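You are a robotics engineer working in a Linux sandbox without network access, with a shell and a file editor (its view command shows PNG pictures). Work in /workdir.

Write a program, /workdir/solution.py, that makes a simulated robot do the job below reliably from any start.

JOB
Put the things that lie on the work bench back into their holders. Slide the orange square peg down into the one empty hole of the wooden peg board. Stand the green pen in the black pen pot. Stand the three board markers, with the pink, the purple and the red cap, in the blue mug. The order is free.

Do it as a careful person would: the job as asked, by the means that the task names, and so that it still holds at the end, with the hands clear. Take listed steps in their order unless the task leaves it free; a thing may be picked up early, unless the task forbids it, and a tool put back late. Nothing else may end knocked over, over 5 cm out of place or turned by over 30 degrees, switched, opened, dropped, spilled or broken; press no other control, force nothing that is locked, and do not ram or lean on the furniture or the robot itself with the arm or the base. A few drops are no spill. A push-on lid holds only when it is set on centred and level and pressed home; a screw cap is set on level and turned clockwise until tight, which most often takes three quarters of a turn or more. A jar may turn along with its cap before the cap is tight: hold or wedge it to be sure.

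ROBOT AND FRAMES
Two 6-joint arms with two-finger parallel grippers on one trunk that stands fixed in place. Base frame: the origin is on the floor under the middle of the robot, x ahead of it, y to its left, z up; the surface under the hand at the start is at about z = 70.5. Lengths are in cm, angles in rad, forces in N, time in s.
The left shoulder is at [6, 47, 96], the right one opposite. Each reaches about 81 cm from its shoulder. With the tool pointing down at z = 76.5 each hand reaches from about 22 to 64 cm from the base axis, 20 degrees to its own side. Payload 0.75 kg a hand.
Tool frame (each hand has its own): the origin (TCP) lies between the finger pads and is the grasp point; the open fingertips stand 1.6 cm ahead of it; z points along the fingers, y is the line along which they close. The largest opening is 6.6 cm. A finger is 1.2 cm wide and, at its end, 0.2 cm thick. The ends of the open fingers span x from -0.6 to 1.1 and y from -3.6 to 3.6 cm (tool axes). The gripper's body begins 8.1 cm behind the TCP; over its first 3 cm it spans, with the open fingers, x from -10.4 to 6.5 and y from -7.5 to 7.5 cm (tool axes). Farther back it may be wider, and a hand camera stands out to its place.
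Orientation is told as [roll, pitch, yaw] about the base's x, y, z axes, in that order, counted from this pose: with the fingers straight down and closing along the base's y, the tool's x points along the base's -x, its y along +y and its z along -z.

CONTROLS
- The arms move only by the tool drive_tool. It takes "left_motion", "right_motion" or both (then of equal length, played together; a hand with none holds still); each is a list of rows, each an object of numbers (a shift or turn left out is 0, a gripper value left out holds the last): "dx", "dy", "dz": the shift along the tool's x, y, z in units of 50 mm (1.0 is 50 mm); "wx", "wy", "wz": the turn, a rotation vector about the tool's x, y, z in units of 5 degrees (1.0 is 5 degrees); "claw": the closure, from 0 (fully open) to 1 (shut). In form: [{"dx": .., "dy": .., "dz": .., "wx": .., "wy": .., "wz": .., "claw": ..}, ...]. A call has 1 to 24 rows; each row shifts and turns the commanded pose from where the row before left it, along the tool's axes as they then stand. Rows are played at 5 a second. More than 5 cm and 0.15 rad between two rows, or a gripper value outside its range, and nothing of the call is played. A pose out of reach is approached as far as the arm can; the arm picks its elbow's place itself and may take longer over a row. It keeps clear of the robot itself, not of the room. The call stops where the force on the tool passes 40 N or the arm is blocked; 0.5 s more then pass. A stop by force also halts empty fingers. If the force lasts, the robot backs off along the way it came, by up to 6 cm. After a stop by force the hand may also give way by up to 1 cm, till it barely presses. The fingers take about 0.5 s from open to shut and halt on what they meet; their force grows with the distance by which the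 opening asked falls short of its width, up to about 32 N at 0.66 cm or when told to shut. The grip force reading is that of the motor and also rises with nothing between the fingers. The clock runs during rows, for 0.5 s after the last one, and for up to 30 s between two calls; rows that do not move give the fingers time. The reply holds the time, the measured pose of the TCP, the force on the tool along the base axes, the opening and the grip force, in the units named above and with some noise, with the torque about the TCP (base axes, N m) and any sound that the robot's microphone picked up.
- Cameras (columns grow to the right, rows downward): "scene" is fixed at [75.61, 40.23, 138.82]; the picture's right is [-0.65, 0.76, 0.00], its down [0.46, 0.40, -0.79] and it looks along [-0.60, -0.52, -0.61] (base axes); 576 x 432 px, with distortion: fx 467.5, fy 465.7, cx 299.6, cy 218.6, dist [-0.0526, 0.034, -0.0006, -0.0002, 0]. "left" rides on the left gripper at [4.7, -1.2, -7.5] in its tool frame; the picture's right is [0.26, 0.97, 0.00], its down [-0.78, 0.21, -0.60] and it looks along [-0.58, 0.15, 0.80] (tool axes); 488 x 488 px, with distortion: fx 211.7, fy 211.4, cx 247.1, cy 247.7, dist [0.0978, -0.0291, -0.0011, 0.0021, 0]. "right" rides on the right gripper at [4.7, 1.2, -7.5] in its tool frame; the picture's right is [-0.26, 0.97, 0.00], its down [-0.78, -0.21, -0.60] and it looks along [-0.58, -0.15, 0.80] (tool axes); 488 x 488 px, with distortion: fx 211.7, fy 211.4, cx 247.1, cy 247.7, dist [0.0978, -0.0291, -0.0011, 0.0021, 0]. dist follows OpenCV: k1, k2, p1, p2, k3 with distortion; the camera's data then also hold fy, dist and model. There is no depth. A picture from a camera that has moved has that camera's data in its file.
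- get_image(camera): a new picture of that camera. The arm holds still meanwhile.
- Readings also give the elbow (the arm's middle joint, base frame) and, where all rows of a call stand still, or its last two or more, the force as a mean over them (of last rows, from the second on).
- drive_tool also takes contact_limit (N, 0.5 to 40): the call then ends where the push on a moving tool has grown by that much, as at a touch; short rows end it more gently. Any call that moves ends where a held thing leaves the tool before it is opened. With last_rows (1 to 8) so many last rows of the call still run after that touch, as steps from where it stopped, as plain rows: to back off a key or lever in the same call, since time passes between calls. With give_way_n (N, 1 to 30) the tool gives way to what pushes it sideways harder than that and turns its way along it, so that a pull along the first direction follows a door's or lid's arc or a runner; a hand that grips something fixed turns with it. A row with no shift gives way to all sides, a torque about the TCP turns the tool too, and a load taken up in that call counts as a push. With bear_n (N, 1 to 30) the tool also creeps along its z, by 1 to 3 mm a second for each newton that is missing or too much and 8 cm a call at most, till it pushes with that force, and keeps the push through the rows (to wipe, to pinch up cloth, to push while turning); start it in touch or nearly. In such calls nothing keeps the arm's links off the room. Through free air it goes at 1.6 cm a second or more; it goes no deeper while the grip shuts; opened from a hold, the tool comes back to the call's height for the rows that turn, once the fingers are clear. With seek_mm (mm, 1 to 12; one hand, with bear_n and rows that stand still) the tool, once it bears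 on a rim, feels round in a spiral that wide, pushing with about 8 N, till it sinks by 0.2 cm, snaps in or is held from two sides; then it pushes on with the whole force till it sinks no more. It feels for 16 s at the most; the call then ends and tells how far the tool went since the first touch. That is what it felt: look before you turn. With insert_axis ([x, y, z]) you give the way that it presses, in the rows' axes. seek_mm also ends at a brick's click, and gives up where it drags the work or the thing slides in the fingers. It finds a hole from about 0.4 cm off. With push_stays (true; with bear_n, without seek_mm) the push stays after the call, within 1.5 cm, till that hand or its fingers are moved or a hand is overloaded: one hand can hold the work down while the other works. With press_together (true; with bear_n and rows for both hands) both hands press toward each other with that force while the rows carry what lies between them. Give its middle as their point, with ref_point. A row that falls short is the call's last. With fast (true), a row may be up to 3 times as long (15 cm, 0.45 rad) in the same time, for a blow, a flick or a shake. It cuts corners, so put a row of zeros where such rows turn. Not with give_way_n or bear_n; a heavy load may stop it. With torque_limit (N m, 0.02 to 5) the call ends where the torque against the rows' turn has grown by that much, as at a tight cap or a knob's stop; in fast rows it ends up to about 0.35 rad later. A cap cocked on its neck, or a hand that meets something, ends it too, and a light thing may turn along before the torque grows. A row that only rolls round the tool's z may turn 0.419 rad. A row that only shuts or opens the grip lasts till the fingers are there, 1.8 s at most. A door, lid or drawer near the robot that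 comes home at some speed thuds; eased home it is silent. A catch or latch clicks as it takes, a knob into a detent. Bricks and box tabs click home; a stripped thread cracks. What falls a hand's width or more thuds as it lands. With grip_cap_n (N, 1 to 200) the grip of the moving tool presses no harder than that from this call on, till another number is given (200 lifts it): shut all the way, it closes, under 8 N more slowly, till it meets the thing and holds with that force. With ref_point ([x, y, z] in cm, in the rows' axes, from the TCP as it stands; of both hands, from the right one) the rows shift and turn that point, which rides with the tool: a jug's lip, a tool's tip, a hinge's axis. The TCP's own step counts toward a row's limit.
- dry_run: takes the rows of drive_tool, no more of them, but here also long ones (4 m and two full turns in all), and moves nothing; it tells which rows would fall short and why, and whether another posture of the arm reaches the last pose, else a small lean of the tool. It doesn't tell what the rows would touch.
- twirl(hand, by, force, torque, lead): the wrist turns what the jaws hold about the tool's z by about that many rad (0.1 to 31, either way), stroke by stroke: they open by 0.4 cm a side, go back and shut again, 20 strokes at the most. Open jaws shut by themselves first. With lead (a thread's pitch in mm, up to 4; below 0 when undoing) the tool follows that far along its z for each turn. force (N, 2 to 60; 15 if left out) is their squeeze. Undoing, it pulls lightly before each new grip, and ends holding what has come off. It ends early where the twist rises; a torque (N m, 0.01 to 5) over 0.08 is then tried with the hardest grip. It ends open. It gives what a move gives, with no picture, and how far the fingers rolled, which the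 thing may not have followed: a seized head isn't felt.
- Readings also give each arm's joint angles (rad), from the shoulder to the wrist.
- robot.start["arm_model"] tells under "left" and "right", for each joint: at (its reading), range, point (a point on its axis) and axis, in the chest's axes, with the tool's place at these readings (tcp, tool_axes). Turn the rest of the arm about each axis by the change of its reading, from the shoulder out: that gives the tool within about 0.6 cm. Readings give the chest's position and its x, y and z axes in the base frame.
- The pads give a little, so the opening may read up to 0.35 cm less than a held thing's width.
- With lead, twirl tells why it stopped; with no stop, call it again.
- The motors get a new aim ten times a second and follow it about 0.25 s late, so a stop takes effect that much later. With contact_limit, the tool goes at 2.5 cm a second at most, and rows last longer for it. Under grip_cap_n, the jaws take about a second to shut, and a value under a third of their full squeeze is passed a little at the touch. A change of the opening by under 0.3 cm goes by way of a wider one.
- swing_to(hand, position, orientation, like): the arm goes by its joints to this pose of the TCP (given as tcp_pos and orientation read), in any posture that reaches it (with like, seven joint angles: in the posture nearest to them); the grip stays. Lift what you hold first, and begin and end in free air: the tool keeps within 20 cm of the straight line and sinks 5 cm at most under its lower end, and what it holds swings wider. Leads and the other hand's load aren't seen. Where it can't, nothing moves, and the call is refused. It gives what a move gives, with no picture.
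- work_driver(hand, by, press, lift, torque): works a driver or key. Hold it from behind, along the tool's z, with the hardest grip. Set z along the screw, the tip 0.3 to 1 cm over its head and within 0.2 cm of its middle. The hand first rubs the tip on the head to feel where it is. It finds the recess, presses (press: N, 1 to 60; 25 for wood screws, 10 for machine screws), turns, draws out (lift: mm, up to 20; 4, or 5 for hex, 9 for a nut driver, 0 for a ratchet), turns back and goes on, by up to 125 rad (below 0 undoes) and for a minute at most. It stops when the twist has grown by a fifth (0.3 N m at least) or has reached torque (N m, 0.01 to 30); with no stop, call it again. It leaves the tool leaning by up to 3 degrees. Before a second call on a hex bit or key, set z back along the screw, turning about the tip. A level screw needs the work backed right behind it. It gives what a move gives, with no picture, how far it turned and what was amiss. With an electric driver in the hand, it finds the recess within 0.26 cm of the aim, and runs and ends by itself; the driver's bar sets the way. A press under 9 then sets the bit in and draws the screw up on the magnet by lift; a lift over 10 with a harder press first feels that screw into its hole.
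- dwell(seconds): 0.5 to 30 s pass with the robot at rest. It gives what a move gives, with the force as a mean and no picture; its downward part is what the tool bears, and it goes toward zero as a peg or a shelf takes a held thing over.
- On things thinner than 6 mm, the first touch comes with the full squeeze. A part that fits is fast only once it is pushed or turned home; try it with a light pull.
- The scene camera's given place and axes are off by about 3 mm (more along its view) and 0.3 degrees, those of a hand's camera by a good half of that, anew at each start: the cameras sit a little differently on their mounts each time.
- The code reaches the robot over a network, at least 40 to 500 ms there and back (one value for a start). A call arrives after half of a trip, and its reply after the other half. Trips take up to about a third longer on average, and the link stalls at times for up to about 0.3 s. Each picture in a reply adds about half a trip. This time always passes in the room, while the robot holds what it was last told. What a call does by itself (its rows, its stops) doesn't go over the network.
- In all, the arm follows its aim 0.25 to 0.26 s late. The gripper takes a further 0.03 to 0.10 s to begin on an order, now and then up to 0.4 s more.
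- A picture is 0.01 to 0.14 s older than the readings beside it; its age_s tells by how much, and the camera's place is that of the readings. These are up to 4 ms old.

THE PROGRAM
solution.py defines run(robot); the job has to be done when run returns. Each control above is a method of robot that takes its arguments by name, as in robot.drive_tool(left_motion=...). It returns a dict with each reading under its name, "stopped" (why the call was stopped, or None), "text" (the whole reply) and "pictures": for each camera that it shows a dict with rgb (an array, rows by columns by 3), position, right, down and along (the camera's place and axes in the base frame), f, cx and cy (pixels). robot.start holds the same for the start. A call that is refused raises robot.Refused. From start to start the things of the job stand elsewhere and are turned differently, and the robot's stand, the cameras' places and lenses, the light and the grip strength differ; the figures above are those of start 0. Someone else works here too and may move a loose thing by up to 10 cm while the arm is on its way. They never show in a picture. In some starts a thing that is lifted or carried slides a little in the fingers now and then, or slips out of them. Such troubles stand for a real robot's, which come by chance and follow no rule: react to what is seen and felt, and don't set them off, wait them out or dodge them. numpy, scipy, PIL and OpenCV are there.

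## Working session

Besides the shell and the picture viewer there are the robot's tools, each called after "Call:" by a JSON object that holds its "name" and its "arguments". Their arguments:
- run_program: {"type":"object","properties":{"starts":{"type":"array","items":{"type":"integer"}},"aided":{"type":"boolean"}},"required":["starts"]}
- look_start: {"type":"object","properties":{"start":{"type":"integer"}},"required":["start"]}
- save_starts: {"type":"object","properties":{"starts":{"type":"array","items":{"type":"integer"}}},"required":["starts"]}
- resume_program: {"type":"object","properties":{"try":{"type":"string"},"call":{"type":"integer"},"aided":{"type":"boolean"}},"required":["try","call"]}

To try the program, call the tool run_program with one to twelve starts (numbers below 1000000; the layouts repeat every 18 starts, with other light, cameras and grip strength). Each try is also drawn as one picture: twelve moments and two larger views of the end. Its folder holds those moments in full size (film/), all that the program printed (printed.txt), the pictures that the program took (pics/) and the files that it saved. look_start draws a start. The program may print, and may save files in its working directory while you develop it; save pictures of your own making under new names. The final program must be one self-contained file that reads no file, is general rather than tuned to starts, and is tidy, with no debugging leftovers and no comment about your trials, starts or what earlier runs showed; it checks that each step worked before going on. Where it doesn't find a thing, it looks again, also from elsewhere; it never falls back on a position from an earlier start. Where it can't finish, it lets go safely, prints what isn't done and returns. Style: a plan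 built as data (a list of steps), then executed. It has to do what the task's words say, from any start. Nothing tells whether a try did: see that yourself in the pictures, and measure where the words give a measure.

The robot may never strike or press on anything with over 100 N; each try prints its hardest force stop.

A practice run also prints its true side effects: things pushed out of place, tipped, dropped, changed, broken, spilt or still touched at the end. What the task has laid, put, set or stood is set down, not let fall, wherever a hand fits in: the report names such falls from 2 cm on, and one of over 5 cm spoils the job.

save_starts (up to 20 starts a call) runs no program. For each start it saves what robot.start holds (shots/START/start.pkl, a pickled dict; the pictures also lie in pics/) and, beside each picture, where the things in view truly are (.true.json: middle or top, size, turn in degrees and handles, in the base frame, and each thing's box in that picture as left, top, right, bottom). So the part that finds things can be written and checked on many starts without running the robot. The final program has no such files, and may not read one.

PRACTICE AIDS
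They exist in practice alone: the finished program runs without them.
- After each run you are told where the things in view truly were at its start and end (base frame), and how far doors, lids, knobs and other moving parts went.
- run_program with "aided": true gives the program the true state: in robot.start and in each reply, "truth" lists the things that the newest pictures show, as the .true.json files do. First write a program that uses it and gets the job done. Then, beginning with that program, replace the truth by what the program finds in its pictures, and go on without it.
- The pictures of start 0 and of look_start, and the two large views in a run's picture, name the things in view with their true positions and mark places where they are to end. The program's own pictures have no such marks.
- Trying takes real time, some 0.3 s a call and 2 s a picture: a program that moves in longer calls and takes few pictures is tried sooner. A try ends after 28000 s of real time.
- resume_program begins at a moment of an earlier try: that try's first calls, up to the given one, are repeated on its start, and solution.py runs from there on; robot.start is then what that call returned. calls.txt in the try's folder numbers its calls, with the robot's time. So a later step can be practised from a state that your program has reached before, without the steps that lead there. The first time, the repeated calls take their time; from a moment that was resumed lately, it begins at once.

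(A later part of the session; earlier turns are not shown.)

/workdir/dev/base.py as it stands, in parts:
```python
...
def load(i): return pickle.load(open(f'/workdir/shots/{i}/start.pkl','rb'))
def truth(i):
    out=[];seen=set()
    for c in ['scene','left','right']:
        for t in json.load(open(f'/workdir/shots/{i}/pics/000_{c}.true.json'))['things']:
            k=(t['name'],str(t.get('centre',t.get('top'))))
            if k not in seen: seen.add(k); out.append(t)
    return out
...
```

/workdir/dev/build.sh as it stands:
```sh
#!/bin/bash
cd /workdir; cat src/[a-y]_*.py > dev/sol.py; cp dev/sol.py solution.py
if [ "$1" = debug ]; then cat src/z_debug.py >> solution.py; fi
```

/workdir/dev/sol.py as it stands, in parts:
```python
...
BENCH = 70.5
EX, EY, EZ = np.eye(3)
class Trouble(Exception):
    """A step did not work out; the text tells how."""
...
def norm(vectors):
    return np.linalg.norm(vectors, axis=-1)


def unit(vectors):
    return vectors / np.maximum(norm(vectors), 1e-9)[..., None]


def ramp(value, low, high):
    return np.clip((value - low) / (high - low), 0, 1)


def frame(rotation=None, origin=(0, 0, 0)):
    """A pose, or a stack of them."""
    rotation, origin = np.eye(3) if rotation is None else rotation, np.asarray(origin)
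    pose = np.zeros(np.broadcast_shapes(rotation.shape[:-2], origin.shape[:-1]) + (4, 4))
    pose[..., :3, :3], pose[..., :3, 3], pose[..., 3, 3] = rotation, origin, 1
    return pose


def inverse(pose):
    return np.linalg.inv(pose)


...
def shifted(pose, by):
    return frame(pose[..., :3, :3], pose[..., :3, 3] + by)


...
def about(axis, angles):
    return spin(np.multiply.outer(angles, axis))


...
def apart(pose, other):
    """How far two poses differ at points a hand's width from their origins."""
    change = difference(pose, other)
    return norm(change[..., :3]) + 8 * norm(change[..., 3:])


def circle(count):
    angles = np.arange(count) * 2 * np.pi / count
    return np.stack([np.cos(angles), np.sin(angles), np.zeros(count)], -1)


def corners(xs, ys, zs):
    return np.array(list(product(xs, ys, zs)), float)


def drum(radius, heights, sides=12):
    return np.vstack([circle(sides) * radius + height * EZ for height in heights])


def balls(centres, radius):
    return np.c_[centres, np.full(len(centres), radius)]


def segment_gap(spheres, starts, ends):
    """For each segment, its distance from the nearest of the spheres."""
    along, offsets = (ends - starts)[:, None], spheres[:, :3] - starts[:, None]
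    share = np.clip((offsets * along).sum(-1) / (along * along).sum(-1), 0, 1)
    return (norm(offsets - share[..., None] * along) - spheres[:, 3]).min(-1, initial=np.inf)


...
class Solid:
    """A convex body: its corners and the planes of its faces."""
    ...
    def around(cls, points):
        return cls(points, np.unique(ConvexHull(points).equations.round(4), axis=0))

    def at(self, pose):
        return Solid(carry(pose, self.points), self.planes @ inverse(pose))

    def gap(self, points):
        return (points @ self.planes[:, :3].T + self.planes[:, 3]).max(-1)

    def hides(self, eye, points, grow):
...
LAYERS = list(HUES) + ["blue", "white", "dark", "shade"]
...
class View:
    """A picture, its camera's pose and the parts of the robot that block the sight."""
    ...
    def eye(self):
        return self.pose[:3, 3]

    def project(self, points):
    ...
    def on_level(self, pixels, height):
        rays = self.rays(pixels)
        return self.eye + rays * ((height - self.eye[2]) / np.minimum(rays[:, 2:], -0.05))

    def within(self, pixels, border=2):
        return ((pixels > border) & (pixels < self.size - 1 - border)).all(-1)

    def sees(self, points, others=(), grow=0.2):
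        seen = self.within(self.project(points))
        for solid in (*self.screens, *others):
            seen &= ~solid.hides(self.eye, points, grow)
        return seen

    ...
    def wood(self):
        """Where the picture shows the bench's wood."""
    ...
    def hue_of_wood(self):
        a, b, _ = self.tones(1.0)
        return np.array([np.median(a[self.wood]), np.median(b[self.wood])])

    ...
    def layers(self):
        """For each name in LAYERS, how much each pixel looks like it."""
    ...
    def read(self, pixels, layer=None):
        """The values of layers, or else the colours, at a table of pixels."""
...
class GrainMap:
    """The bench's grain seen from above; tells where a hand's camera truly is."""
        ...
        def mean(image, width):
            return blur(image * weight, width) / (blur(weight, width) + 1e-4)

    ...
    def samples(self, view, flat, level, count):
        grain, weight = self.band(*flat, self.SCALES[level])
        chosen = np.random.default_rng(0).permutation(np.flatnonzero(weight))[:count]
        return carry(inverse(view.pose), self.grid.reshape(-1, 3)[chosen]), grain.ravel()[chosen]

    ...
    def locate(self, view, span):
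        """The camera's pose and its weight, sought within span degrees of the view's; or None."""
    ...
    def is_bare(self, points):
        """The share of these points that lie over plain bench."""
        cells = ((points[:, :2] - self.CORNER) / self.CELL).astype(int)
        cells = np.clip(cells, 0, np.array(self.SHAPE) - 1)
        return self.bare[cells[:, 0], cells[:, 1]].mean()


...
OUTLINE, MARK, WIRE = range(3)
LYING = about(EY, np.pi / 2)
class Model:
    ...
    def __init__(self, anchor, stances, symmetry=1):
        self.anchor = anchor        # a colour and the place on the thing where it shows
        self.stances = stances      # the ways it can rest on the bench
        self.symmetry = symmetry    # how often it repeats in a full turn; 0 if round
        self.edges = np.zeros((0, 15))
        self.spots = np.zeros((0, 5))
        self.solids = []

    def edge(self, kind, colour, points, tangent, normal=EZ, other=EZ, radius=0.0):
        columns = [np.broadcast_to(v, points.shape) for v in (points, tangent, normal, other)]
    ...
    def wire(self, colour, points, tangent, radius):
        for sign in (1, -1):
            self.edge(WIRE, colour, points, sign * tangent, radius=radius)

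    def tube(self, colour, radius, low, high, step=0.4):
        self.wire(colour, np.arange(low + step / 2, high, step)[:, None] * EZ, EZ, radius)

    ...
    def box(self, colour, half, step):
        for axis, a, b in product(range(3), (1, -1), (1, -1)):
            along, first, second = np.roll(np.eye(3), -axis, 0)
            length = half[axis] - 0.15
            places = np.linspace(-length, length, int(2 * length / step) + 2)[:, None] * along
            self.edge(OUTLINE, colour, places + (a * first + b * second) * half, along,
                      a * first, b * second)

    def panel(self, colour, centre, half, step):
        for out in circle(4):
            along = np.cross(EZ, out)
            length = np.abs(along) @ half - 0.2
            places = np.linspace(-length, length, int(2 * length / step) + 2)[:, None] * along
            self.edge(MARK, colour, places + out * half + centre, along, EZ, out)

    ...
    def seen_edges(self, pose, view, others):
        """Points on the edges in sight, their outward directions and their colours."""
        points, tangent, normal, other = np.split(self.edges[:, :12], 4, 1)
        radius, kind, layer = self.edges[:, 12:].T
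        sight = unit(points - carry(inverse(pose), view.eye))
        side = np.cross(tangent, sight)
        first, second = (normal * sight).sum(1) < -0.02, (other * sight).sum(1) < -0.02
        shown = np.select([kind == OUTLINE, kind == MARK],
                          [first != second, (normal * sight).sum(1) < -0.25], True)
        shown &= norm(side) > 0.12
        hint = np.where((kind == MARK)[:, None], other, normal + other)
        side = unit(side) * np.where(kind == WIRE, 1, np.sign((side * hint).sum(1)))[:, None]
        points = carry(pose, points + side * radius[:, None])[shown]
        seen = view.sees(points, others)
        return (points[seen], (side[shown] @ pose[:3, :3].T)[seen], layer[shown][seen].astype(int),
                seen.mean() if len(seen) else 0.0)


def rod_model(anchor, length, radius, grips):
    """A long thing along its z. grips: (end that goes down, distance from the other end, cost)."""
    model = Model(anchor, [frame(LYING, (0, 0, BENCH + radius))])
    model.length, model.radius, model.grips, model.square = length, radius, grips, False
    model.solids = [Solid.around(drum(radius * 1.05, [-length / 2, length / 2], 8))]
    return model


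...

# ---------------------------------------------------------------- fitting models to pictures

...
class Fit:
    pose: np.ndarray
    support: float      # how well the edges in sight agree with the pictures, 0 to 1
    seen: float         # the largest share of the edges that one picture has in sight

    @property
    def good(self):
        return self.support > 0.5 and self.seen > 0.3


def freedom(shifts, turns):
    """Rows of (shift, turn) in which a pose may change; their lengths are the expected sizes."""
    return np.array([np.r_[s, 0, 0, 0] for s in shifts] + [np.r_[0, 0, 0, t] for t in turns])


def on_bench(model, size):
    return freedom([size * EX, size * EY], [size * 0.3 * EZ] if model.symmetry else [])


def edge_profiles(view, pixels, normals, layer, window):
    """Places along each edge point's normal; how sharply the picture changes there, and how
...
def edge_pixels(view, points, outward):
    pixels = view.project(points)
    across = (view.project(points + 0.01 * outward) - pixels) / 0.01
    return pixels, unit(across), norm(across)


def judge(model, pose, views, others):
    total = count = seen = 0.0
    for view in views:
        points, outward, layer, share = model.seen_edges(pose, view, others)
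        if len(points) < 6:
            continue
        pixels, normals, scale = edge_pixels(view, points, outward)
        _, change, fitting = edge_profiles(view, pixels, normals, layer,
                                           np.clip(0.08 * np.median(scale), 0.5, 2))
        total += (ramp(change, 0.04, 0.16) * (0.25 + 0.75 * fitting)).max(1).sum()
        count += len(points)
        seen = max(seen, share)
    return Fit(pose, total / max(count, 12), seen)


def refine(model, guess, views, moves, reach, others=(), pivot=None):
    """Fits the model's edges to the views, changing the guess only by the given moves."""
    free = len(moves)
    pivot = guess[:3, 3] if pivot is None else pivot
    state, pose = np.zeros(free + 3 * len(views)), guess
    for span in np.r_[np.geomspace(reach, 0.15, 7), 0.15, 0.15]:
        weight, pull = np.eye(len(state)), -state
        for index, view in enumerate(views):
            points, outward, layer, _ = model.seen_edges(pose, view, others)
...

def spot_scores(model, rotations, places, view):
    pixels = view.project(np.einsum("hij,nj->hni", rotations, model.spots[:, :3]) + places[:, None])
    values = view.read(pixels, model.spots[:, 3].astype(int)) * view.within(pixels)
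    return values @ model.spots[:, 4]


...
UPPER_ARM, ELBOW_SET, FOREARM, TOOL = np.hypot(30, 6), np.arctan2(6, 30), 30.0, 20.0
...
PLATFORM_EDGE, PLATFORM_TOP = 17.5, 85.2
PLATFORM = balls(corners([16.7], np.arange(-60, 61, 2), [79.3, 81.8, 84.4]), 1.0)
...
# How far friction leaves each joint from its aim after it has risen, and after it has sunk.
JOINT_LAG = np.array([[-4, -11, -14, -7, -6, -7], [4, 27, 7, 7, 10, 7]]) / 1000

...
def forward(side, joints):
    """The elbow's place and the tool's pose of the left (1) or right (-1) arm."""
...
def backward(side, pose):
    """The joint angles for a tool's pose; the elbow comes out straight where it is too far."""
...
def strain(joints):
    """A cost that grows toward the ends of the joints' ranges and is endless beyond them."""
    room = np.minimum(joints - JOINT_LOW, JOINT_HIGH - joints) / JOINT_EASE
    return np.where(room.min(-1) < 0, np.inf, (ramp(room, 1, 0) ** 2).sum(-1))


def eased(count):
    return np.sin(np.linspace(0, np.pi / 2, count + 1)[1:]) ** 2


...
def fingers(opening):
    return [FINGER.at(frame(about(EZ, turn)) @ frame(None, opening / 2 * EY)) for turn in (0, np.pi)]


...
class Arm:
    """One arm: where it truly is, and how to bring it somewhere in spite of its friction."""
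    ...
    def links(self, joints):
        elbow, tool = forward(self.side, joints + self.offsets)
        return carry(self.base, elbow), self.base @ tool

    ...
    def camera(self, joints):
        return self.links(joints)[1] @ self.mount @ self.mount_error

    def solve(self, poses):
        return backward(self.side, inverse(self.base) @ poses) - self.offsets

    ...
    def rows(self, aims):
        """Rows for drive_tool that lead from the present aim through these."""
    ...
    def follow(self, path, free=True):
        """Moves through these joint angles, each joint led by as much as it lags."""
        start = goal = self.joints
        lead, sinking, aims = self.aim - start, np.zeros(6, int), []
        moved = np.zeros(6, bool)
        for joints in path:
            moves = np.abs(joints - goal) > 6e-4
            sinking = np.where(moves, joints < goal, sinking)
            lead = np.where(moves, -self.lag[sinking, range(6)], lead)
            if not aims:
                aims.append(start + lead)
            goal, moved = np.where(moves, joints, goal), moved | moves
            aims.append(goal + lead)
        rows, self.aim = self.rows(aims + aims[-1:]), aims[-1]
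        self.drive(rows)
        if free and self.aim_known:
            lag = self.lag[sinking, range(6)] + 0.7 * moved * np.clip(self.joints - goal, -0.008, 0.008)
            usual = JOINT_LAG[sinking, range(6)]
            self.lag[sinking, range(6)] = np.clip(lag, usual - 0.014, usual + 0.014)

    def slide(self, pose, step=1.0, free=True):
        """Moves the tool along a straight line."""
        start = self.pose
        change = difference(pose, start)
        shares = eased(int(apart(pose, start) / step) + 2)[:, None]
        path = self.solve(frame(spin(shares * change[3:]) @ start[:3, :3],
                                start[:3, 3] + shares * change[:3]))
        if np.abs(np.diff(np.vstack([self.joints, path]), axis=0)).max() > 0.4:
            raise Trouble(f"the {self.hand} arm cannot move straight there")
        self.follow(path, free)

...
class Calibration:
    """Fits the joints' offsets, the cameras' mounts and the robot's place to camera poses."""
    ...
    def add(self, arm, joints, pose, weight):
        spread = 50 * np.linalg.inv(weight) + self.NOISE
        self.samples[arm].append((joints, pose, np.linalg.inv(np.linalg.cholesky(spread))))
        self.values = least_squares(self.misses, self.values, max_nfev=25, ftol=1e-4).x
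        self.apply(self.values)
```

```bash
cd /workdir && python - <<'E'
s=open('src/d_arms.py').read()
old=s[s.index("        if free and self.aim_known:"):s.index("    def slide(")]
s=s.replace(old,'''        if free and self.aim_known:
            miss = moved * np.clip(self.joints - goal, -0.015, 0.015)
            self.lag += 0.2 * miss
            self.lag[sinking, range(6)] += 0.45 * miss
            self.lag = np.sort(np.clip(self.lag, JOINT_LAG - 0.035, JOINT_LAG + 0.035), 0)

''')
s=s.replace("JOINT_LAG = np.array([[-4, -11, -14, -7, -6, -7], [4, 27, 7, 7, 10, 7]]) / 1000","JOINT_LAG = np.array([[-3, -6, -9, -5, -5, -4], [4, 34, 9, 4, 8, 5]]) / 1000")
s=s.replace("self.rows(aims + aims[-1:])","self.rows(aims + 2 * aims[-1:])")
open('src/d_arms.py','w').write(s)

s=open('src/c_models.py').read()
a=s.index("def rod_model");b=s.index("# ---------------------------------------------------------------- fitting")
s=s[:a]+'''class Rod(Model):
    """A long thing along its z. grips: (end that goes down, distance from the other end, cost)."""

    square = False

    def __init__(self, anchor, length, radius, grips):
        super().__init__(anchor, [frame(LYING, (0, 0, BENCH + radius))])
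        self.length, self.radius, self.grips = length, radius, grips
        self.solids = [Solid.around(drum(radius * 1.05, [-length / 2, length / 2], 8))]
        self.spheres = balls(np.linspace(-EZ, EZ, 18) * (length - radius) / 2, radius)

    def ends(self, pose):
        return carry(pose, [-self.length / 2 * EZ, self.length / 2 * EZ])


class Marker(Rod):
    def __init__(self, colour):
        super().__init__((colour, 5 * EZ), 14.25, 0.87,
                         [(1, 2.0, 0.0), (1, 2.8, 0.3), (-1, 2.2, 1.2)])
        self.tube("white", 0.85, -6.5, 2.8)
        self.tube(colour, 0.9, 3.0, 7.0, 0.3)
        self.end(colour, 0.85, 7.1, 1)
        self.end(colour, 0.88, 2.9, -1, MARK)
        self.end("white", 0.85, -6.6, -1, MARK)
        self.spot("white", 0.5, corners([0], [-0.3, 0.3], np.linspace(-6, 2.3, 6)))
        self.spot(colour, 0.5, corners([0], [0], [3.6, 5, 6.4]))
        self.spot(colour, -0.3, corners([0], [0], [0.5, 1.8, 8.2]))
        self.spot(colour, -0.3, corners([0], [-1.7, 1.7], [4, 6]))
        self.spot("white", -0.3, corners([0], [-1.7, 1.7], [-5, -2, 1]))


class Pen(Rod):
    def __init__(self):
        super().__init__(("green", 2 * EZ), 14.2, 0.5, [(-1, 2.2, 0.0), (-1, 2.9, 0.3), (1, 3.0, 1.5)])
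        self.tube("green", 0.5, -1.9, 5.9, 0.3)
        self.tube("dark", 0.45, -5.0, -2.1)
        self.end("green", 0.48, -2.0, -1, MARK)
        self.end("green", 0.45, 6.0, 1, MARK)
        self.spot("green", 0.75, corners([0], [0], np.linspace(-1.5, 5.5, 8)))
        self.spot("dark", 0.25, corners([0], [0], [-4.6, -3.7, -2.8]))
        self.spot("green", -0.3, corners([0], [0], [-4, -3, 7]))
        self.spot("green", -0.7, corners([0], [-1.4, 1.4], [-1, 2, 5]))


def post(centre, heights):
    return balls(corners([-0.8, 0.8], [-0.8, 0.8], heights) + centre, 0.45)


class Peg(Rod):
    square = True

    def __init__(self):
        super().__init__(("orange", 0 * EZ), 7.5, 1.1, [(1, 2.0, 0.0), (-1, 2.0, 0.0)])
        self.stances.insert(0, frame(None, (0, 0, BENCH + 3.75)))
        self.symmetry = 2
        self.box("orange", np.array([1.1, 1.1, 3.75]), 0.3)
        self.spot("orange", 1.0, corners([-0.6, 0.6], [-0.6, 0.6], [-3.2, -1, 1, 2.6]))
        self.spot("orange", -0.6, corners([0], [0], [-6, 6]))
        self.solids = [Solid.around(corners([-1.1, 1.1], [-1.1, 1.1], [-3.75, 3.75]))]
        self.spheres = post(0, np.linspace(-3.4, 3.4, 7))


class Cup(Model):
    def __init__(self, anchor, radius, height, floor, inner):
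        super().__init__(anchor, [frame(None, (0, 0, BENCH))], 0)
        self.height, self.floor, self.inner = height, floor, inner
        self.solids = [Solid.around(drum(radius, [0, height], 16))]
        self.spheres = balls(drum(radius - 0.2, np.arange(height - 0.2, 0, -1.5), 22), 0.3)


class Mug(Cup):
    """Its handle points along its x."""

    HANDLE = circle(14)[np.r_[-4:5]][:, [0, 2, 1]] * 2.5 + (4.6, 0, 5.4)

    def __init__(self):
        super().__init__(("grey", 9.5 * EZ), 3.9, 9.5, 1.0, 3.45)
        ring = circle(48)
        self.tube("blue", 3.88, 0.8, 8.5)
        self.end("blue", 3.8, 0.2, -1, count=40)
        self.edge(MARK, "grey", ring * 3.8 + 9.5 * EZ, np.cross(EZ, ring), EZ, ring)
        self.spot("grey", 0.7, circle(12) * 3.3 + 9.5 * EZ)
        self.spot("grey", -0.5, circle(12) * 4.5 + 9.5 * EZ)
        self.spot("blue", 0.7, circle(8) * 2.6 + 1.0 * EZ)
        self.spheres = np.vstack([self.spheres, balls(self.HANDLE, 1.0)])

    def oriented(self, pose, views, others):
        """The pose turned so that the handle lies where the pictures show blue."""
        turned = pose @ frame(about(EZ, np.arange(36) * np.pi / 18))
        points = carry(turned, self.HANDLE[2:-2]).reshape(-1, 3)
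        votes = np.zeros(len(points))
        for view in views:
            behind = view.eye + 2 * (points - view.eye)
            clear = view.sees(points, others) & ~self.solids[0].at(pose).hides(view.eye, behind, 0.2)
            votes += clear * (view.read(view.project(points)[None], LAYERS.index("blue"))[0] - 0.4)
        votes = votes.reshape(36, -1).sum(1)
        return turned[np.argmax(votes + 0.3 * (np.arange(36) == 0))]


class Pot(Cup):
    def __init__(self):
        super().__init__(("grey", 0.7 * EZ), 4.0, 9.8, 0.7, 3.6)
        ring = circle(48)
        self.wire("dark", ring * 3.82 + 9.6 * EZ, np.cross(EZ, ring), 0.2)
        self.end("grey", 3.95, 0.1, -1, count=48)
        self.end("grey", 3.95, 0.7, 1, count=48)
        self.spot("grey", 0.8, circle(12) * 3.2 + 0.6 * EZ)
        self.spot("dark", 0.4, circle(24) * 3.82 + 9.6 * EZ)
        self.spot("grey", -0.8, circle(12) * 4.9 + 0.4 * EZ)


class Board(Model):
    """The peg board; empty is the place of the empty hole along its y, once that is known."""

    height, floor, HOLES = 3.4, 0.8, (-5.5, 0.0, 5.5)

    def __init__(self, empty=None):
        top = self.height
        super().__init__(("beige", top * EZ + 2.5 * EX), [frame(None, (0, 0, BENCH))], 2)
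        self.empty = empty
        self.panel("beige", top * EZ, np.array([3.45, 8.95, 0]), 0.6)
        self.spot("beige", 1.0, corners([-2.6, 2.6], np.linspace(-8, 8, 7), [top]))
        self.spot("beige", -0.6, corners([-4.5, 4.5], [-7, 0, 7], [top]))
        self.spot("beige", -0.4, corners([-2, 2], [-10, 10], [top]))
        self.solids = [Solid.around(corners([-3.5, 3.5], [-9, 9], [0, top]))]
        self.spheres = balls(corners(np.linspace(-3, 3, 5), np.linspace(-8.5, 8.5, 13), [top - 0.6]), 0.7)
        for place in self.HOLES:
            if place == empty:
                self.panel("shade", (0, place, top), 1.25 * (EX + EY), 0.15)
                continue
            self.spheres = np.vstack([self.spheres, post(place * EY, np.linspace(top, 8, 5))])
            if empty is not None:
                self.inserts.append(Solid.around(
                    corners([-1.1, 1.1], [place - 1.1, place + 1.1], [top, 8.3])))
        self.solids += self.inserts

    def emptiness(self, pose, views, others):
        """For each hole: a dark opening speaks for it, the colour of a peg above it against."""
        votes = np.zeros(len(self.HOLES))
        for view, (index, place) in product(views, enumerate(self.HOLES)):
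            points = carry(pose, corners([-0.6, 0.6], [place - 0.6, place + 0.6], [self.height, 5.5, 7.5]))
            pixels = view.project(points)[None]
            blue, grey, beige = (view.read(pixels, LAYERS.index(name))[0]
                                 for name in ("blue", "white", "beige"))
            shade = view.read(pixels, LAYERS.index("shade"))[0] * (points[:, 2] < BENCH + 4)
            votes[index] += (view.sees(points, others) * (shade * (1 - blue) - blue - grey)).mean()
        return votes


'''+s[b:]
s=s.replace('''        self.solids = []

    def edge(''','''        self.solids = []            # what it hides from sight
        self.inserts = []           # those of the solids that also hide its own edges
        self.spheres = None         # what the hands must keep clear of

    def edge(''')
s=s.replace("seen = view.sees(points, others)\n","seen = view.sees(points, [*others, *(solid.at(pose) for solid in self.inserts)])\n")
s=s.replace('''    seen: float         # the largest share of the edges that one picture has in sight

    @property
    def good(self):
        return self.support > 0.5 and self.seen > 0.3
''','''    fill: float         # how well the colours in sight agree
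    seen: float         # the largest share of the edges that one picture has in sight

    @property
    def score(self):
        return (2 * self.support + min(self.fill + 0.2, 1.1)) / 3 * (self.seen > 0.25)
''')
a=s.index("def judge");b=s.index("def refine")
s=s[:a]+'''def judge(model, pose, views, others):
    support, fill, seen = np.array([0.0, 1.0]), np.array([0.0, 0.05]), 0.0
    spots, colours, weights = carry(pose, model.spots[:, :3]), *model.spots[:, 3:].T
    for view in views:
        points, outward, layer, share = model.seen_edges(pose, view, others)
        if len(points) < 6:
            continue
        pixels, normals, scale = edge_pixels(view, points, outward)
        _, change, fitting = edge_profiles(view, pixels, normals, layer,
                                           np.clip(0.08 * np.median(scale), 0.5, 2))
        support += (ramp(change, 0.04, 0.16) * (0.25 + 0.75 * fitting)).max(1).sum(), len(points)
        counted = weights * view.sees(spots, others)
        fill += view.read(view.project(spots)[None], colours)[0] @ counted, counted[counted > 0].sum()
        seen = max(seen, share)
    return Fit(pose, support[0] / support[1], fill[0] / fill[1], seen)


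'''+s[b:]
a=s.index("def spot_scores")
s=s[:a]+'''def best_guesses(model, poses, view, others, count):
    """The poses, well apart from each other, at which the model's spots match the view best."""
    pixels = view.project(carry(poses, model.spots[:, :3]))
    scores = (view.read(pixels, model.spots[:, 3]) * view.within(pixels)) @ model.spots[:, 4]
    for _ in range(count):
        best = np.argmax(scores)
        if scores[best] < 0.3:
            return
        yield poses[best]
        scores[norm(poses[:, :3, 3] - poses[best, :3, 3]) < 1.5] = 0


def in_work_area(points):
    return (points[..., 0] > 16) & (points[..., 0] < 70) & (np.abs(points[..., 1]) < 50)


def search(model, view, views, others):
    """Fits to all views of the model resting on the bench where one view shows its colour."""
    colour, spot = model.anchor
    pixels = np.argwhere(view.layers[LAYERS.index(colour)] * view.open_area > 0.35)[:, ::-1]
    yaws = np.arange(0, 2 * np.pi / model.symmetry, np.pi / 24) if model.symmetry else [0.0]
    for stance in model.stances if len(pixels) else ():
        height = carry(stance, spot)[2]
        anchors = view.on_level(pixels, height)
        anchors = np.unique(np.round(2 * anchors[in_work_area(anchors), :2]), axis=0) / 2
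        anchors = np.random.default_rng(0).permutation(anchors)[:30000 // len(yaws)]
        if not len(anchors):
            continue
        rotations = (about(EZ, yaws) @ stance[:3, :3])[:, None]
        poses = frame(rotations, np.c_[anchors, np.full(len(anchors), height)] - rotations @ spot)
        standing = len(model.stances) > 1 and stance[2, 2] > 0.5
        for guess in best_guesses(model, poses.reshape(-1, 4, 4), view, others, 5):
            for turn in (0, 0.5, -0.5) if standing else (0,):
                turned = frame(about(EZ, turn) @ guess[:3, :3], guess[:3, 3])
                fit = refine(model, turned, [view], on_bench(model, 2.0), 1.0, others)
                if fit.score > 0.5 and len(views) > 1:
                    fit = refine(model, fit.pose, views, on_bench(model, 1.0), 0.7, others)
                yield fit


'''
s=s.replace("def best_guesses(model, poses, view, others, count)","def best_guesses(model, poses, view, count)").replace("poses.reshape(-1, 4, 4), view, others, 5)","poses.reshape(-1, 4, 4), view, 5)")
open('src/c_models.py','w').write(s)
E
cat > src/e_sight.py <<'E'
# ---------------------------------------------------------------- keeping track of the things

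@dataclass(eq=False)
class Thing:
    name: str
    model: Model
    pose: np.ndarray = None     # None while it is lost
    holder: "Thing" = None      # the holder in which it stands
    fresh: bool = False         # whether the last look showed it

    def solids(self):
        return [solid.at(self.pose) for solid in self.model.solids]

    def spheres(self, pose=None):
        pose = self.pose if pose is None else pose
        return np.c_[carry(pose, self.model.spheres[:, :3]), self.model.spheres[:, 3]]


def overlap(spheres, others):
    gaps = norm(spheres[:, None, :3] - others[:, :3]) - spheres[:, None, 3] - others[:, 3]
    return (gaps.min(1) < -0.3).mean()


class Sight:
    """Takes pictures; learns from them where the hands and the things are."""

    SURE, LIKELY = 0.82, 0.66

    def __init__(self, robot, arms, things):
        self.robot, self.arms, self.things = robot, arms, things
        self.calibration = Calibration(arms)
        self.hues = {name: [] for name in ("scene", "left", "right")}
        self.grain = None

    def picture(self, camera):
        return self.robot.get_image(camera=camera)["pictures"][camera]

    def with_known_hue(self, camera, view):
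        if view.wood.mean() > 0.12 or not self.hues[camera]:
            self.hues[camera].append(view.hue_of_wood())
        view.wood_hue = np.nanmedian(self.hues[camera], 0)
        return view

    def scene_view(self):
        screens = [solid for arm in self.arms for solid in arm.solids()]
        return self.with_known_hue("scene", View(self.picture("scene"), screens, slack=0.2))

    def hand_view(self, arm, picture=None):
        view = View(picture or self.picture(arm.hand), slack=0.03)
        joints = backward(arm.side, view.pose @ inverse(arm.mount))

        def place_view():
            view.pose = arm.camera(joints)
            view.screens = [finger.at(arm.links(joints)[1]) for finger in fingers(arm.opening)]

        place_view()
        found = self.grain.locate(view, 8 if len(self.calibration.samples[arm]) < 2 else 2)
        if found:
            self.calibration.add(arm, joints, *found)
            place_view()
        return self.with_known_hue(arm.hand, view)

    def is_calibrated(self, arm):
        return len(self.calibration.samples[arm]) >= 4

    def solids(self, *without):
        return [solid for thing in self.things if thing.pose is not None and thing not in without
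                for solid in thing.solids()]

    def look(self, arm=None):
        views = ([self.hand_view(arm)] if arm else []) + [self.scene_view()]
        self.update(views)
        return views

    def update(self, views):
        held = [arm.load for arm in self.arms]
        for arm in self.arms:
            if arm.load:
                self.follow_held(arm, views)
        lost = {}
        for thing in self.things:
            if thing not in held and not thing.holder:
                fits = self.follow_resting(thing, views)
                if fits is not None:
                    lost[thing] = fits
        self.find_again(lost, views)
        for thing in self.things:
            if thing.fresh and thing not in held and not thing.holder:
                self.find_details(thing, views)

    def move(self, thing, pose):
        for content in self.things:
            if content.holder is thing and thing.pose is not None:
                content.pose = pose @ inverse(thing.pose) @ content.pose
        thing.pose, thing.fresh = pose, True

    def follow_resting(self, thing, views):
        """Updates a thing that is about where it was; else gives the fits found so far."""
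        thing.fresh = False
        if thing.pose is None:
            return []
        fit = refine(thing.model, thing.pose, views, on_bench(thing.model, 0.7), 0.7,
                     self.solids(thing))
        if fit.score > self.SURE:
            self.move(thing, fit.pose)
        elif fit.seen > 0.45:
            return [fit]
        return None

    def find_again(self, lost, views):
        """Searches all views for the lost things and gives each the best place that is free."""
        others = self.solids(*lost)
        fits = [(thing, fit) for thing in lost for fit in lost[thing]]
        fits += [(thing, fit) for thing in lost for view in views
                 for fit in search(thing.model, view, views, others)]
        for thing, fit in sorted(fits, key=lambda pair: -pair[1].score):
            taken = [other.spheres() for other in self.things if other.pose is not None
                     and other.holder is not thing and (other.fresh or other not in lost)]
            if (not thing.fresh and fit.score > self.LIKELY
                    and all(overlap(thing.spheres(fit.pose), other) < 0.2 for other in taken)):
                self.move(thing, fit.pose)

    def find_details(self, thing, views):
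        model, others = thing.model, self.solids(thing)
        if isinstance(model, Mug):
            thing.pose = model.oriented(thing.pose, views, others)
        if isinstance(model, Board) and not any(other.holder is thing for other in self.things):
            votes = model.emptiness(thing.pose, views, others)
            if np.diff(np.sort(votes))[-1] > 0.25 and model.HOLES[np.argmax(votes)] != model.empty:
                thing.model = Board(model.HOLES[np.argmax(votes)])

    def follow_held(self, arm, views):
        """Measures how the held thing sits between the fingers."""
        thing, tool = arm.load, arm.pose
        x, y, z = tool[:3, :3].T
        moves = freedom([0.4 * x, 0.1 * y, 0.25 * z], [0.02 * x, 0.12 * y, 0.02 * z])
        pivot, others = carry(tool, 0.8 * EZ), self.solids(thing)
        thing.pose = tool @ inverse(arm.grip)
        down = -np.sign(arm.grip[2, 3]) * thing.pose[:3, 2]
        best = refine(thing.model, thing.pose, views, moves, 0.7, others, pivot)
        if best.score < self.SURE:
            for slip, turn in product((0, 1, -1), (0, 0.2, -0.2, 0.45, -0.45, 0.8, -0.8)):
                guess = (frame(about(y, turn), pivot) @ shifted(thing.pose, slip * down - pivot))
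                fit = refine(thing.model, guess, views, moves, 0.9, others, pivot)
                if fit.score > best.score + 0.03:
                    best = fit
        thing.fresh = best.score > self.LIKELY
        if thing.fresh:
            thing.pose, arm.grip = best.pose, inverse(best.pose) @ tool


E
cat > src/f_planner.py <<'E'
# ---------------------------------------------------------------- planning

QUARTERS = np.arange(4) * np.pi / 2
TIP_CLEARANCE = 0.12


@dataclass
class Seats:
    """Poses in which a thing may be left, their costs, and from how high it comes down to them."""
    poses: np.ndarray
    costs: np.ndarray
    rise: float


@dataclass
class Reach:
    """How a hand takes or leaves a thing."""
    arm: Arm
    pose: np.ndarray    # the tool's
    grip: np.ndarray    # the tool's pose in the thing's axes
    opening: float
    rise: float
    cost: float

    def raised(self, height):
        return shifted(self.pose, height * EZ)


def grips_of(model, choices):
    """Grips across the rod, at several angles to it and with the camera on either side."""
    leans = (25, 35, 45, 55, 65, 90) if model.square else (56, 64, 72, 80, 90, 100)
    for (end, distance, cost), lean, flip in product(choices, np.radians(leans), (1, -1)):
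        along = np.cos(lean) * end * EZ + np.sin(lean) * EX
        across = flip * end * EY
        middle = end * (distance - model.length / 2) * EZ
        yield frame(np.c_[np.cross(across, along), across, along], middle - 0.8 * along), cost


def upright(model, feet):
    """Poses of a rod that stands in these frames on either of its ends."""
    ways = frame(about(EY, np.array([0, np.pi])), model.length / 2 * EZ)
    return (feet[:, None] @ ways).reshape(-1, 4, 4)


def lowest(poses, solids):
    return carry(poses, np.vstack([solid.points for solid in solids]))[..., 2].min(-1)


def hand_gap(tools, solids, spheres):
    local = carry(inverse(tools), spheres[:, :3])
    return np.min([(solid.gap(local) - spheres[:, 3]).min(-1) for solid in solids], 0)


def crowding(gap):
    return np.inf if gap < 0.2 else 3 * ramp(gap, 1.6, 0.2) ** 2


class Planner:
    """Chooses grips, places and ways that the arms can reach without touching anything."""

    def __init__(self, sight):
        self.sight, self.arms, self.things = sight, sight.arms, sight.things
        self.failures = []      # poses of the tool at which something went wrong

    def obstacles(self, *without):
        return np.vstack([PLATFORM] + [thing.spheres() for thing in self.things
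                                       if thing.pose is not None and thing not in without])

    def clearance(self, arm, joints, opening, spheres):
        """For each row of joint angles, the room left around the arm."""
        elbows, tools = arm.links(joints)
        spheres = spheres[norm(spheres[:, None, :3] - tools[::3, :3, 3]).min(1) < 36]
        spheres = np.vstack([spheres, PLATFORM[0]])
        as_read = forward(arm.side, joints)[1]
        points = carry(tools, np.vstack([part.points for part in fingers(opening) + arm.body]))
        return np.min([
            hand_gap(tools, fingers(opening), spheres),
            hand_gap(tools, arm.body, spheres) - 0.4,
            hand_gap(as_read, arm.body, PLATFORM[np.abs(PLATFORM[:, 1] - as_read[0, 1, 3]) < 30]) + 0.1,
            segment_gap(spheres, elbows, carry(tools, -TOOL * EZ)) - 4.2,
            lowest(tools, arm.body) - BENCH - 2.3,
            np.maximum(points[..., 0] - PLATFORM_EDGE, points[..., 2] - PLATFORM_TOP).min(-1)], 0)

    def choose(self, arm, tools, costs, grips, opening, rise, spheres, bound):
        """The cheapest of the tool's poses to which the arm can come straight down, or None."""
        heights = np.r_[0, 1.5, np.linspace(3, rise, 4)][:, None] * EZ
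        costs = costs + np.maximum(strain(arm.solve(tools)),
                                   strain(arm.solve(shifted(tools, rise * EZ))))
        for failed in self.failures:
            costs = costs + 1.5 * (apart(tools, failed) < 1.5)
        best = None
        for index in np.argsort(costs)[:40]:
            if costs[index] >= bound:
                break
            joints = arm.solve(shifted(tools[index], heights))
            if np.isinf(strain(joints)).any() or np.abs(np.diff(joints, axis=0)).max() > 1:
                continue
            cost = costs[index] + crowding(self.clearance(arm, joints, opening, spheres).min())
            if cost < bound:
                best, bound = Reach(arm, tools[index], grips[index], opening, rise, cost), cost
        return best

    def take(self, arm, thing, grip, pose=None):
        """The best way to take the thing with about this grip, or None."""
        model, pose = thing.model, thing.pose if pose is None else pose
        rolls = QUARTERS if model.square else np.array([0, 0.17, -0.17])
        rolled, opening = pose @ frame(about(EZ, rolls)), 2 * model.radius + 1.4
        tools = rolled @ grip
        short = BENCH + TIP_CLEARANCE - lowest(tools, fingers(opening))
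        back = np.maximum(short, 0) / np.maximum(-tools[:, 2, 2], 0.01)
        grips = grip @ frame(None, -back[:, None] * EZ)
        costs = np.where(back < 0.7, 6 * back ** 2, np.inf)
        return self.choose(arm, rolled @ grips, costs, grips, opening,
                           6.0 if lowest(pose @ frame(None, model.ends(np.eye(4))), []) else 6.0,
                           self.obstacles(thing), np.inf)

    def leave(self, arm, thing, grip, seats, bound=np.inf, near=None):
        """The best way to leave a thing that is held with this grip on one of the seats, or None."""
        opening = 2 * thing.model.radius + 1.2
        tools = seats.poses @ grip
        lift = np.maximum(BENCH + TIP_CLEARANCE - lowest(tools, fingers(opening)), 0)
        usable = (lift < 1.5) & (tools[:, 2, 3] > seats.poses[:, 2, 3] - 1)
        if not usable.any():
            return None
        tools, costs = shifted(tools, lift[:, None] * EZ)[usable], (seats.costs + lift)[usable]
        if near is not None:
            costs = costs + 0.15 * np.minimum(apart(tools, near), 8)
        return self.choose(arm, tools, costs, [grip] * len(tools), opening, seats.rise,
                           self.obstacles(thing), bound)

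    def carry(self, thing, seats, choices):
        """The best way to take the thing such that the same hand can leave it on a seat."""
        takes = []
        for arm, (grip, cost) in product(self.arms, grips_of(thing.model, choices)):
            take = self.take(arm, thing, grip)
            if take:
                takes.append((take.cost + cost, take))
        best, bound = None, np.inf
        for cost, take in sorted(takes, key=lambda pair: pair[0]):
            leave = cost < bound and self.leave(take.arm, thing, take.grip, seats, bound - cost)
            if leave:
                best, bound = take, cost + leave.cost
        return best, bound

    def seats_in(self, holder, thing):
        if isinstance(holder.model, Board):
            board = holder.model
            feet = holder.pose @ frame(about(EZ, QUARTERS), (0, board.empty, board.floor + 0.1))
            return Seats(upright(thing.model, feet), np.zeros(8), 8.5)
        return self.seats_in_cup(holder, thing)

    def seats_in_cup(self, holder, thing):
        """Leaning toward the rim, each way along the line with most room beside the others."""
        cup, rod = holder.model, thing.model
        play = cup.inner - rod.radius
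        others = np.vstack([np.zeros((0, 4))] + [other.spheres() for other in self.things
                                                  if other.holder is holder and other is not thing])
        spots = np.vstack([0 * EZ, 0.3 * play * circle(6), 0.7 * play * circle(12)])
        feet, costs = [], []
        for outward in circle(12):
            axes = unit((play - 0.55) * outward + (cup.height - cup.floor) * EZ - spots)
            starts = holder.pose[:3, 3] + spots + (cup.floor + 0.45) * EZ
            gaps = np.min([segment_gap(others, starts + up * EZ, starts + up * EZ + rod.length * axes)
                           for up in range(0, 15, 2)], 0) - rod.radius
            leans = np.arccos(axes[:, 2])
            cost = 2 * np.maximum(0.8 - gaps, 0) ** 2 + 0.25 * norm(spots - 0.35 * play * outward)
            best = np.argmin(cost)
            tilt = about(unit(np.cross(EZ, axes[best])), leans[best])
            for higher, turn in product((0, 1.1), about(EZ, np.arange(24) * np.pi / 12)):
                feet.append(frame(tilt @ turn, starts[best] + higher * EZ))
                costs.append(cost[best] + 3 * higher)
        rise = (rod.length if len(others) else cup.height - cup.floor) + 1.5
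        return Seats(upright(rod, np.array(feet)), np.repeat(costs, 2), rise)

    def seats_on_bench(self, thing):
        """Free places on the bench, in all the ways in which the thing can rest there."""
        model, spheres = thing.model, self.obstacles(thing)
        ways = [about(EZ, yaw) @ frame(stance[:3, :3] @ about(EY, flip))[:3, :3]
                for stance in model.stances for yaw in np.arange(12) * np.pi / 6
                for flip in ((0, np.pi) if stance[2, 2] > 0.5 else (0,))]
        poses = []
        for way, place in product(ways, corners(np.arange(28, 50, 4), np.arange(-24, 25, 4), [0])):
            height = model.length / 2 if abs(way[2, 2]) > 0.5 else model.radius
            poses.append(frame(way, place + (BENCH + height + 0.08) * EZ))
        poses = np.array(poses)
        ends = model.ends(poses)
        gaps = segment_gap(spheres * [1, 1, 0, 1], *np.moveaxis(ends * [1, 1, 1e-3], 1, 0)) - model.radius
        bare = np.array([self.sight.grain.is_bare(np.linspace(*pair, 12)) for pair in ends])
        costs = ramp(gaps, 4, 1.5) + 4 * (1 - bare)
        return Seats(poses[gaps > 1.5], costs[gaps > 1.5], 6.0)

    def seats_on_the_way(self, thing, holder):
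        """Places on the bench from which a hand can bring the thing into its holder."""
        seats, goal = self.seats_on_bench(thing), self.seats_in(holder, thing)
        onward, ways = [], []
        for arm, (grip, cost) in product(self.arms, grips_of(thing.model, thing.model.grips)):
            leave = self.leave(arm, thing, grip, goal)
            if leave:
                ways.append((arm, grip, cost + leave.cost))
                onward.append(cost + leave.cost + strain(arm.solve(seats.poses @ grip)))
        costs = np.full(len(seats.costs), np.inf)
        if ways:
            guesses = seats.costs + np.array(onward)
            for index in np.argsort(guesses.min(0))[:200]:
                for arm, grip, cost in (ways[i] for i in np.argsort(guesses[:, index])[:3]):
                    take = self.take(arm, thing, grip, seats.poses[index])
                    if take:
                        costs[index] = seats.costs[index] + cost + take.cost
                        break
        usable = np.isfinite(costs)
        return Seats(seats.poses[usable], costs[usable], seats.rise)

    def route(self, arm, goal):
        """Joint angles that lead to the goal, with the arm lifted no more than is needed."""
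        spheres = self.obstacles(arm.load)
        best, shortfall = None, 1.0
        for lifts in sorted(product((0, 0.08, 0.18, 0.32, 0.5), repeat=2), key=sum):
            up, down = np.outer(lifts, np.eye(6)[1])
            stations = [arm.joints, arm.joints - up, goal - down, goal]
            path = [arm.joints]
            for start, end in zip(stations, stations[1:]):
                effort = np.abs(end - start) @ [60, 60, 45, 12, 25, 0] / 2.2
                count = int(max(effort, np.abs(end - start).max() / 0.08, 0) + 2.9)
                path.extend(start + eased(count)[:, None] * (end - start) if (end != start).any() else [])
            path = np.array(path)
            tools = arm.links(path)[1]
            gaps = self.clearance(arm, path, arm.opening, spheres)
            low = lowest(tools, fingers(arm.opening))
            if arm.load:
                ends = arm.load.model.ends(tools @ inverse(arm.grip))
                radius = 1.3 * arm.load.model.radius
                gaps = np.minimum(gaps, segment_gap(spheres, ends[:, 0], ends[:, 1]) - radius)
                low = np.minimum(low, ends[..., 2].min(1) - radius)
            gaps = np.minimum(gaps, low - BENCH - 2)
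            gone = np.r_[0, np.cumsum(apart(tools[1:], tools[:-1]))]
            needed = np.minimum(gaps[0] + 0.15 * gone, gaps[-1] + 0.15 * (gone[-1] - gone))
            lack = (np.minimum(needed - 0.3, 3.0) - gaps).max()
            if lack < shortfall:
                best, shortfall = path[1:], lack
            if lack <= 0:
                break
        if best is None:
            raise Trouble(f"no clear way for the {arm.hand} arm")
        return best


E
python - <<'E'
s=open('/workdir/src/f_planner.py').read()
s=s.replace('''        return self.choose(arm, rolled @ grips, costs, grips, opening,
                           6.0 if lowest(pose @ frame(None, model.ends(np.eye(4))), []) else 6.0,
                           self.obstacles(thing), np.inf)''','''        return self.choose(arm, rolled @ grips, costs, grips, opening, 6.0,
                           self.obstacles(thing), np.inf)''')
s=s.replace("about(EZ, yaw) @ frame(stance[:3, :3] @ about(EY, flip))[:3, :3]","about(EZ, yaw) @ stance[:3, :3] @ about(EY, flip)")
s=s.replace("def carry(self, thing, seats, choices)","def transfer(self, thing, seats, choices)")
open('/workdir/src/f_planner.py','w').write(s)
E
dev/build.sh
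cat > dev/plan1.py <<'E'
import sys,time
from sol import *
from base import load,truth
np.set_printoptions(precision=2,suppress=True,linewidth=200)
def truths(T):
    hole=[t for t in T if t['name']=='left peg hole'][0]['top'];o={'board':frame(None,(hole[0],hole[1]-5.5,BENCH))}
    for t in T:
        n=t['name'];c=np.array(t.get('centre',[0,0,0]));yaw=about(EZ,np.radians(t.get('yaw',0)))
        if n=='board marker': o[{-17:'pink',-1:'purple',-3:'red'}[round(c[1]-hole[1])]]=frame(LYING,c+[0.875,0,0])
        if n=='pen':o['pen']=frame(yaw@about(EZ,np.pi)@LYING,c)
        if n=='pen pot':o['pot']=frame(None,(c[0],c[1],BENCH))
        if n=='mug':o['mug']=frame(yaw,np.r_[c[:2],BENCH]-1.9*yaw[:,0])
        if n=='square peg' and c[2]<74.6:o['peg']=frame(yaw,c)
    return o
def models(): return {'board':Board(5.5),'mug':Mug(),'pot':Pot(),'peg':Peg(),'pink':Marker('pink'),'purple':Marker('purple'),'red':Marker('red'),'pen':Pen()}
class Rb: pass
def desc(r):
    z=r.grip[:3,2];end=-np.sign(r.grip[2,3])
    return '%s end%+d d%.1f a%.0f f%+d c%.1f'%(r.arm.hand[0],end,r.grip[2,3],np.degrees(np.arccos(z[2]*end)),r.grip[1,1]*end,r.cost)
if __name__=='__main__':
  rng=np.random.default_rng(int(sys.argv[1]))
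  for i in range(18):
    r=Rb();r.start=load(i);arms=[Arm(r,'left'),Arm(r,'right')]
    for a in arms: a.offsets=rng.normal(0,0.025,6)*(sys.argv[1]!='0')
    T=truths(truth(i));th={n:Thing(n,m,T[n]) for n,m in models().items()}
    S=Sight(r,arms,list(th.values()));S.grain=GrainMap(View(r.start['pictures']['scene']));P=Planner(S);out=[];t0=time.time()
    for n,h in (('peg','board'),('pink','mug'),('purple','mug'),('red','mug'),('pen','pot')):
        t,h=th[n],th[h];seats=P.seats_in(h,t);take,c=P.transfer(t,seats,t.model.grips);tag=''
        if not take:
            s2=P.seats_on_the_way(t,h);take,c=P.transfer(t,s2,t.model.grips+[(1,t.model.length/2-0.5,0)])
            if not take: out.append(n+' FAIL %d'%len(s2.costs));continue
            lv=P.leave(take.arm,t,take.grip,s2);t.pose=lv.pose@inverse(lv.grip);tag='RELAY(%s->%s) '%(desc(take),t.pose[:2,3])
            take,c=P.transfer(t,seats,t.model.grips)
            if not take: out.append(n+tag+' FAIL2');continue
        lv=P.leave(take.arm,t,take.grip,seats);a=take.arm
        a.joints=a.solve(take.raised(take.rise));a.load,a.grip,a.opening=t,take.grip,2*t.model.radius
        try: k=len(P.route(a,a.solve(lv.raised(lv.rise))))
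        except Trouble: k=-1
        a.load=None;t.pose=lv.pose@inverse(lv.grip);t.holder=h
        out.append('%s %s%s/%.1f n%d'%(n,tag,desc(take),lv.cost,k))
    print(i,'%.0fs'%(time.time()-t0),' | '.join(out),flush=True)
E
cd dev && python plan1.py 0
```

```text
0 7s peg l end-1 d2.5 a25 f-1 c0.0/0.6 n45 | pink r end-1 d5.5 a56 f+1 c0.4/0.0 n63 | purple r end+1 d-5.1 a90 f+1 c1.1/0.9 n107 | red r end+1 d-5.3 a80 f+1 c0.1/0.4 n127 | pen l end+1 d-4.3 a80 f-1 c2.0/0.0 n54
1 4s peg l end-1 d2.5 a25 f+1 c0.1/0.1 n49 | pink r end+1 d-5.1 a90 f+1 c0.0/0.0 n37 | purple r end+1 d-5.1 a90 f+1 c0.9/0.9 n56 | red r end+1 d-5.4 a72 f+1 c0.2/0.3 n86 | pen l end-1 d4.9 a90 f-1 c1.1/0.0 n50
2 27s peg l end-1 d2.5 a25 f-1 c0.2/0.0 n27 | pink r end+1 d-5.1 a90 f-1 c0.0/0.0 n68 | purple RELAY(l end+1 d-5.1 a90 f+1 c0.0->[36.  4.]) r end+1 d-5.1 a90 f-1 c0.0/0.2 n81 | red RELAY(l end+1 d-5.4 a72 f-1 c0.4->[ 36. -12.]) r end+1 d-5.4 a72 f+1 c0.1/2.4 n83 | pen l end+1 d-4.1 a90 f-1 c1.5/0.4 n48
3 6s peg l end-1 d2.5 a25 f+1 c0.0/0.7 n38 | pink r end+1 d-5.1 a90 f+1 c0.0/0.0 n74 | purple r end+1 d-5.1 a90 f+1 c1.1/0.9 n106 | red r end+1 d-5.3 a80 f+1 c0.1/0.4 n104 | pen l end-1 d5.1 a80 f-1 c1.8/0.0 n68
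4 5s peg l end-1 d2.3 a45 f-1 c0.0/0.3 n40 | pink r end+1 d-5.1 a90 f+1 c0.0/0.0 n55 | purple r end+1 d-5.1 a90 f+1 c1.1/0.9 n76 | red r end+1 d-5.3 a80 f+1 c0.1/0.4 n73 | pen l end-1 d4.9 a90 f-1 c1.1/0.0 n49
5 6s peg l end-1 d2.5 a25 f+1 c0.0/0.0 n60 | pink r end+1 d-5.1 a90 f+1 c0.0/0.0 n68 | purple r end+1 d-5.1 a90 f+1 c1.1/1.0 n101 | red r end+1 d-5.3 a80 f+1 c0.1/0.3 n114 | pen l end+1 d-4.3 a80 f-1 c1.6/0.0 n45
6 6s peg l end-1 d2.4 a35 f-1 c0.4/0.3 n29 | pink r end+1 d-5.1 a90 f+1 c0.0/0.0 n46 | purple r end+1 d-5.1 a90 f+1 c1.1/0.9 n46 | red r end+1 d-5.4 a72 f+1 c0.2/0.3 n74 | pen l end+1 d-4.1 a90 f-1 c1.1/0.4 n75
7 6s peg l end-1 d2.4 a35 f-1 c0.0/0.1 n54 | pink r end+1 d-5.1 a90 f+1 c0.0/0.0 n54 | purple r end+1 d-5.1 a90 f+1 c1.1/0.9 n75 | red r end+1 d-5.3 a80 f+1 c0.1/0.4 n73 | pen l end+1 d-4.1 a90 f-1 c1.2/0.4 n69
8 6s peg l end-1 d2.4 a35 f-1 c0.0/0.3 n20 | pink r end+1 d-5.1 a90 f+1 c0.0/0.0 n62 | purple r end+1 d-5.1 a90 f+1 c1.1/0.9 n87 | red r end+1 d-5.3 a80 f+1 c0.1/0.4 n83 | pen l end-1 d4.9 a90 f-1 c1.1/0.0 n46
9 8s peg r end-1 d2.5 a25 f+1 c0.0/0.2 n62 | pink r end+1 d-5.1 a90 f+1 c0.2/0.0 n39 | purple r end+1 d-5.1 a90 f+1 c1.1/2.9 n93 | red r end+1 d-5.4 a72 f+1 c0.2/1.0 n132 | pen l end-1 d4.9 a90 f-1 c1.4/0.0 n45
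10 5s peg r end-1 d2.5 a25 f+1 c0.0/0.2 n37 | pink r end+1 d-5.1 a90 f+1 c0.2/0.0 n39 | purple r end+1 d-5.1 a90 f+1 c1.1/0.9 n50 | red r end+1 d-5.4 a72 f+1 c0.2/0.4 n69 | pen l end-1 d4.9 a90 f-1 c1.4/0.0 n60
11 6s peg r end-1 d2.5 a25 f+1 c0.0/0.2 n33 | pink r end+1 d-5.1 a90 f+1 c0.2/0.0 n42 | purple r end+1 d-5.1 a90 f+1 c1.1/0.9 n51 | red r end+1 d-5.4 a72 f+1 c0.2/0.4 n66 | pen l end-1 d4.9 a90 f-1 c1.1/0.0 n44
12 6s peg l end-1 d2.3 a45 f-1 c0.0/0.2 n55 | pink r end+1 d-5.1 a90 f-1 c0.0/0.0 n73 | purple r end+1 d-5.3 a80 f+1 c0.1/0.2 n96 | red r end+1 d-5.6 a64 f+1 c0.4/0.7 n110 | pen l end-1 d4.9 a90 f+1 c1.8/0.0 n53
13 5s peg l end-1 d2.5 a25 f-1 c0.0/0.7 n39 | pink r end+1 d-5.1 a90 f-1 c0.0/0.0 n61 | purple r end+1 d-5.3 a80 f+1 c0.1/0.2 n95 | red r end+1 d-5.6 a64 f+1 c0.4/0.7 n100 | pen l end+1 d-4.1 a90 f-1 c1.1/0.4 n41
14 9s peg r end-1 d2.4 a35 f-1 c1.0/0.9 n34 | pink r end+1 d-5.1 a90 f+1 c0.1/0.0 n49 | purple r end+1 d-5.3 a80 f+1 c0.1/0.2 n55 | red r end+1 d-5.4 a72 f+1 c0.2/2.4 n42 | pen l end-1 d4.9 a90 f-1 c1.6/0.0 n73
15 8s peg l end-1 d2.5 a25 f-1 c0.0/0.0 n30 | pink r end+1 d-5.1 a90 f+1 c0.0/0.0 n65 | purple r end+1 d-5.1 a90 f+1 c0.9/0.9 n102 | red r end+1 d-5.3 a80 f+1 c0.1/0.3 n116 | pen l end-1 d4.9 a90 f-1 c1.1/0.0 n64
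16 6s peg l end-1 d2.3 a45 f-1 c0.0/0.2 n54 | pink r end+1 d-5.1 a90 f-1 c0.0/0.0 n55 | purple r end+1 d-5.3 a80 f+1 c0.1/0.2 n85 | red r end+1 d-5.6 a64 f+1 c0.4/0.7 n100 | pen l end-1 d4.9 a90 f-1 c1.1/0.0 n60
17 28s peg l end-1 d2.5 a25 f-1 c1.1/1.2 n43 | pink r end+1 d-5.1 a90 f-1 c0.0/0.0 n71 | purple RELAY(l end+1 d-5.1 a90 f+1 c0.0->[28. -8.]) r end+1 d-5.1 a90 f-1 c0.0/0.2 n64 | red RELAY(l end+1 d-5.1 a90 f+1 c0.0->[36.  0.]) r end+1 d-5.4 a72 f+1 c0.1/2.4 n66 | pen l end-1 d4.9 a90 f-1 c2.1/0.0 n69
```

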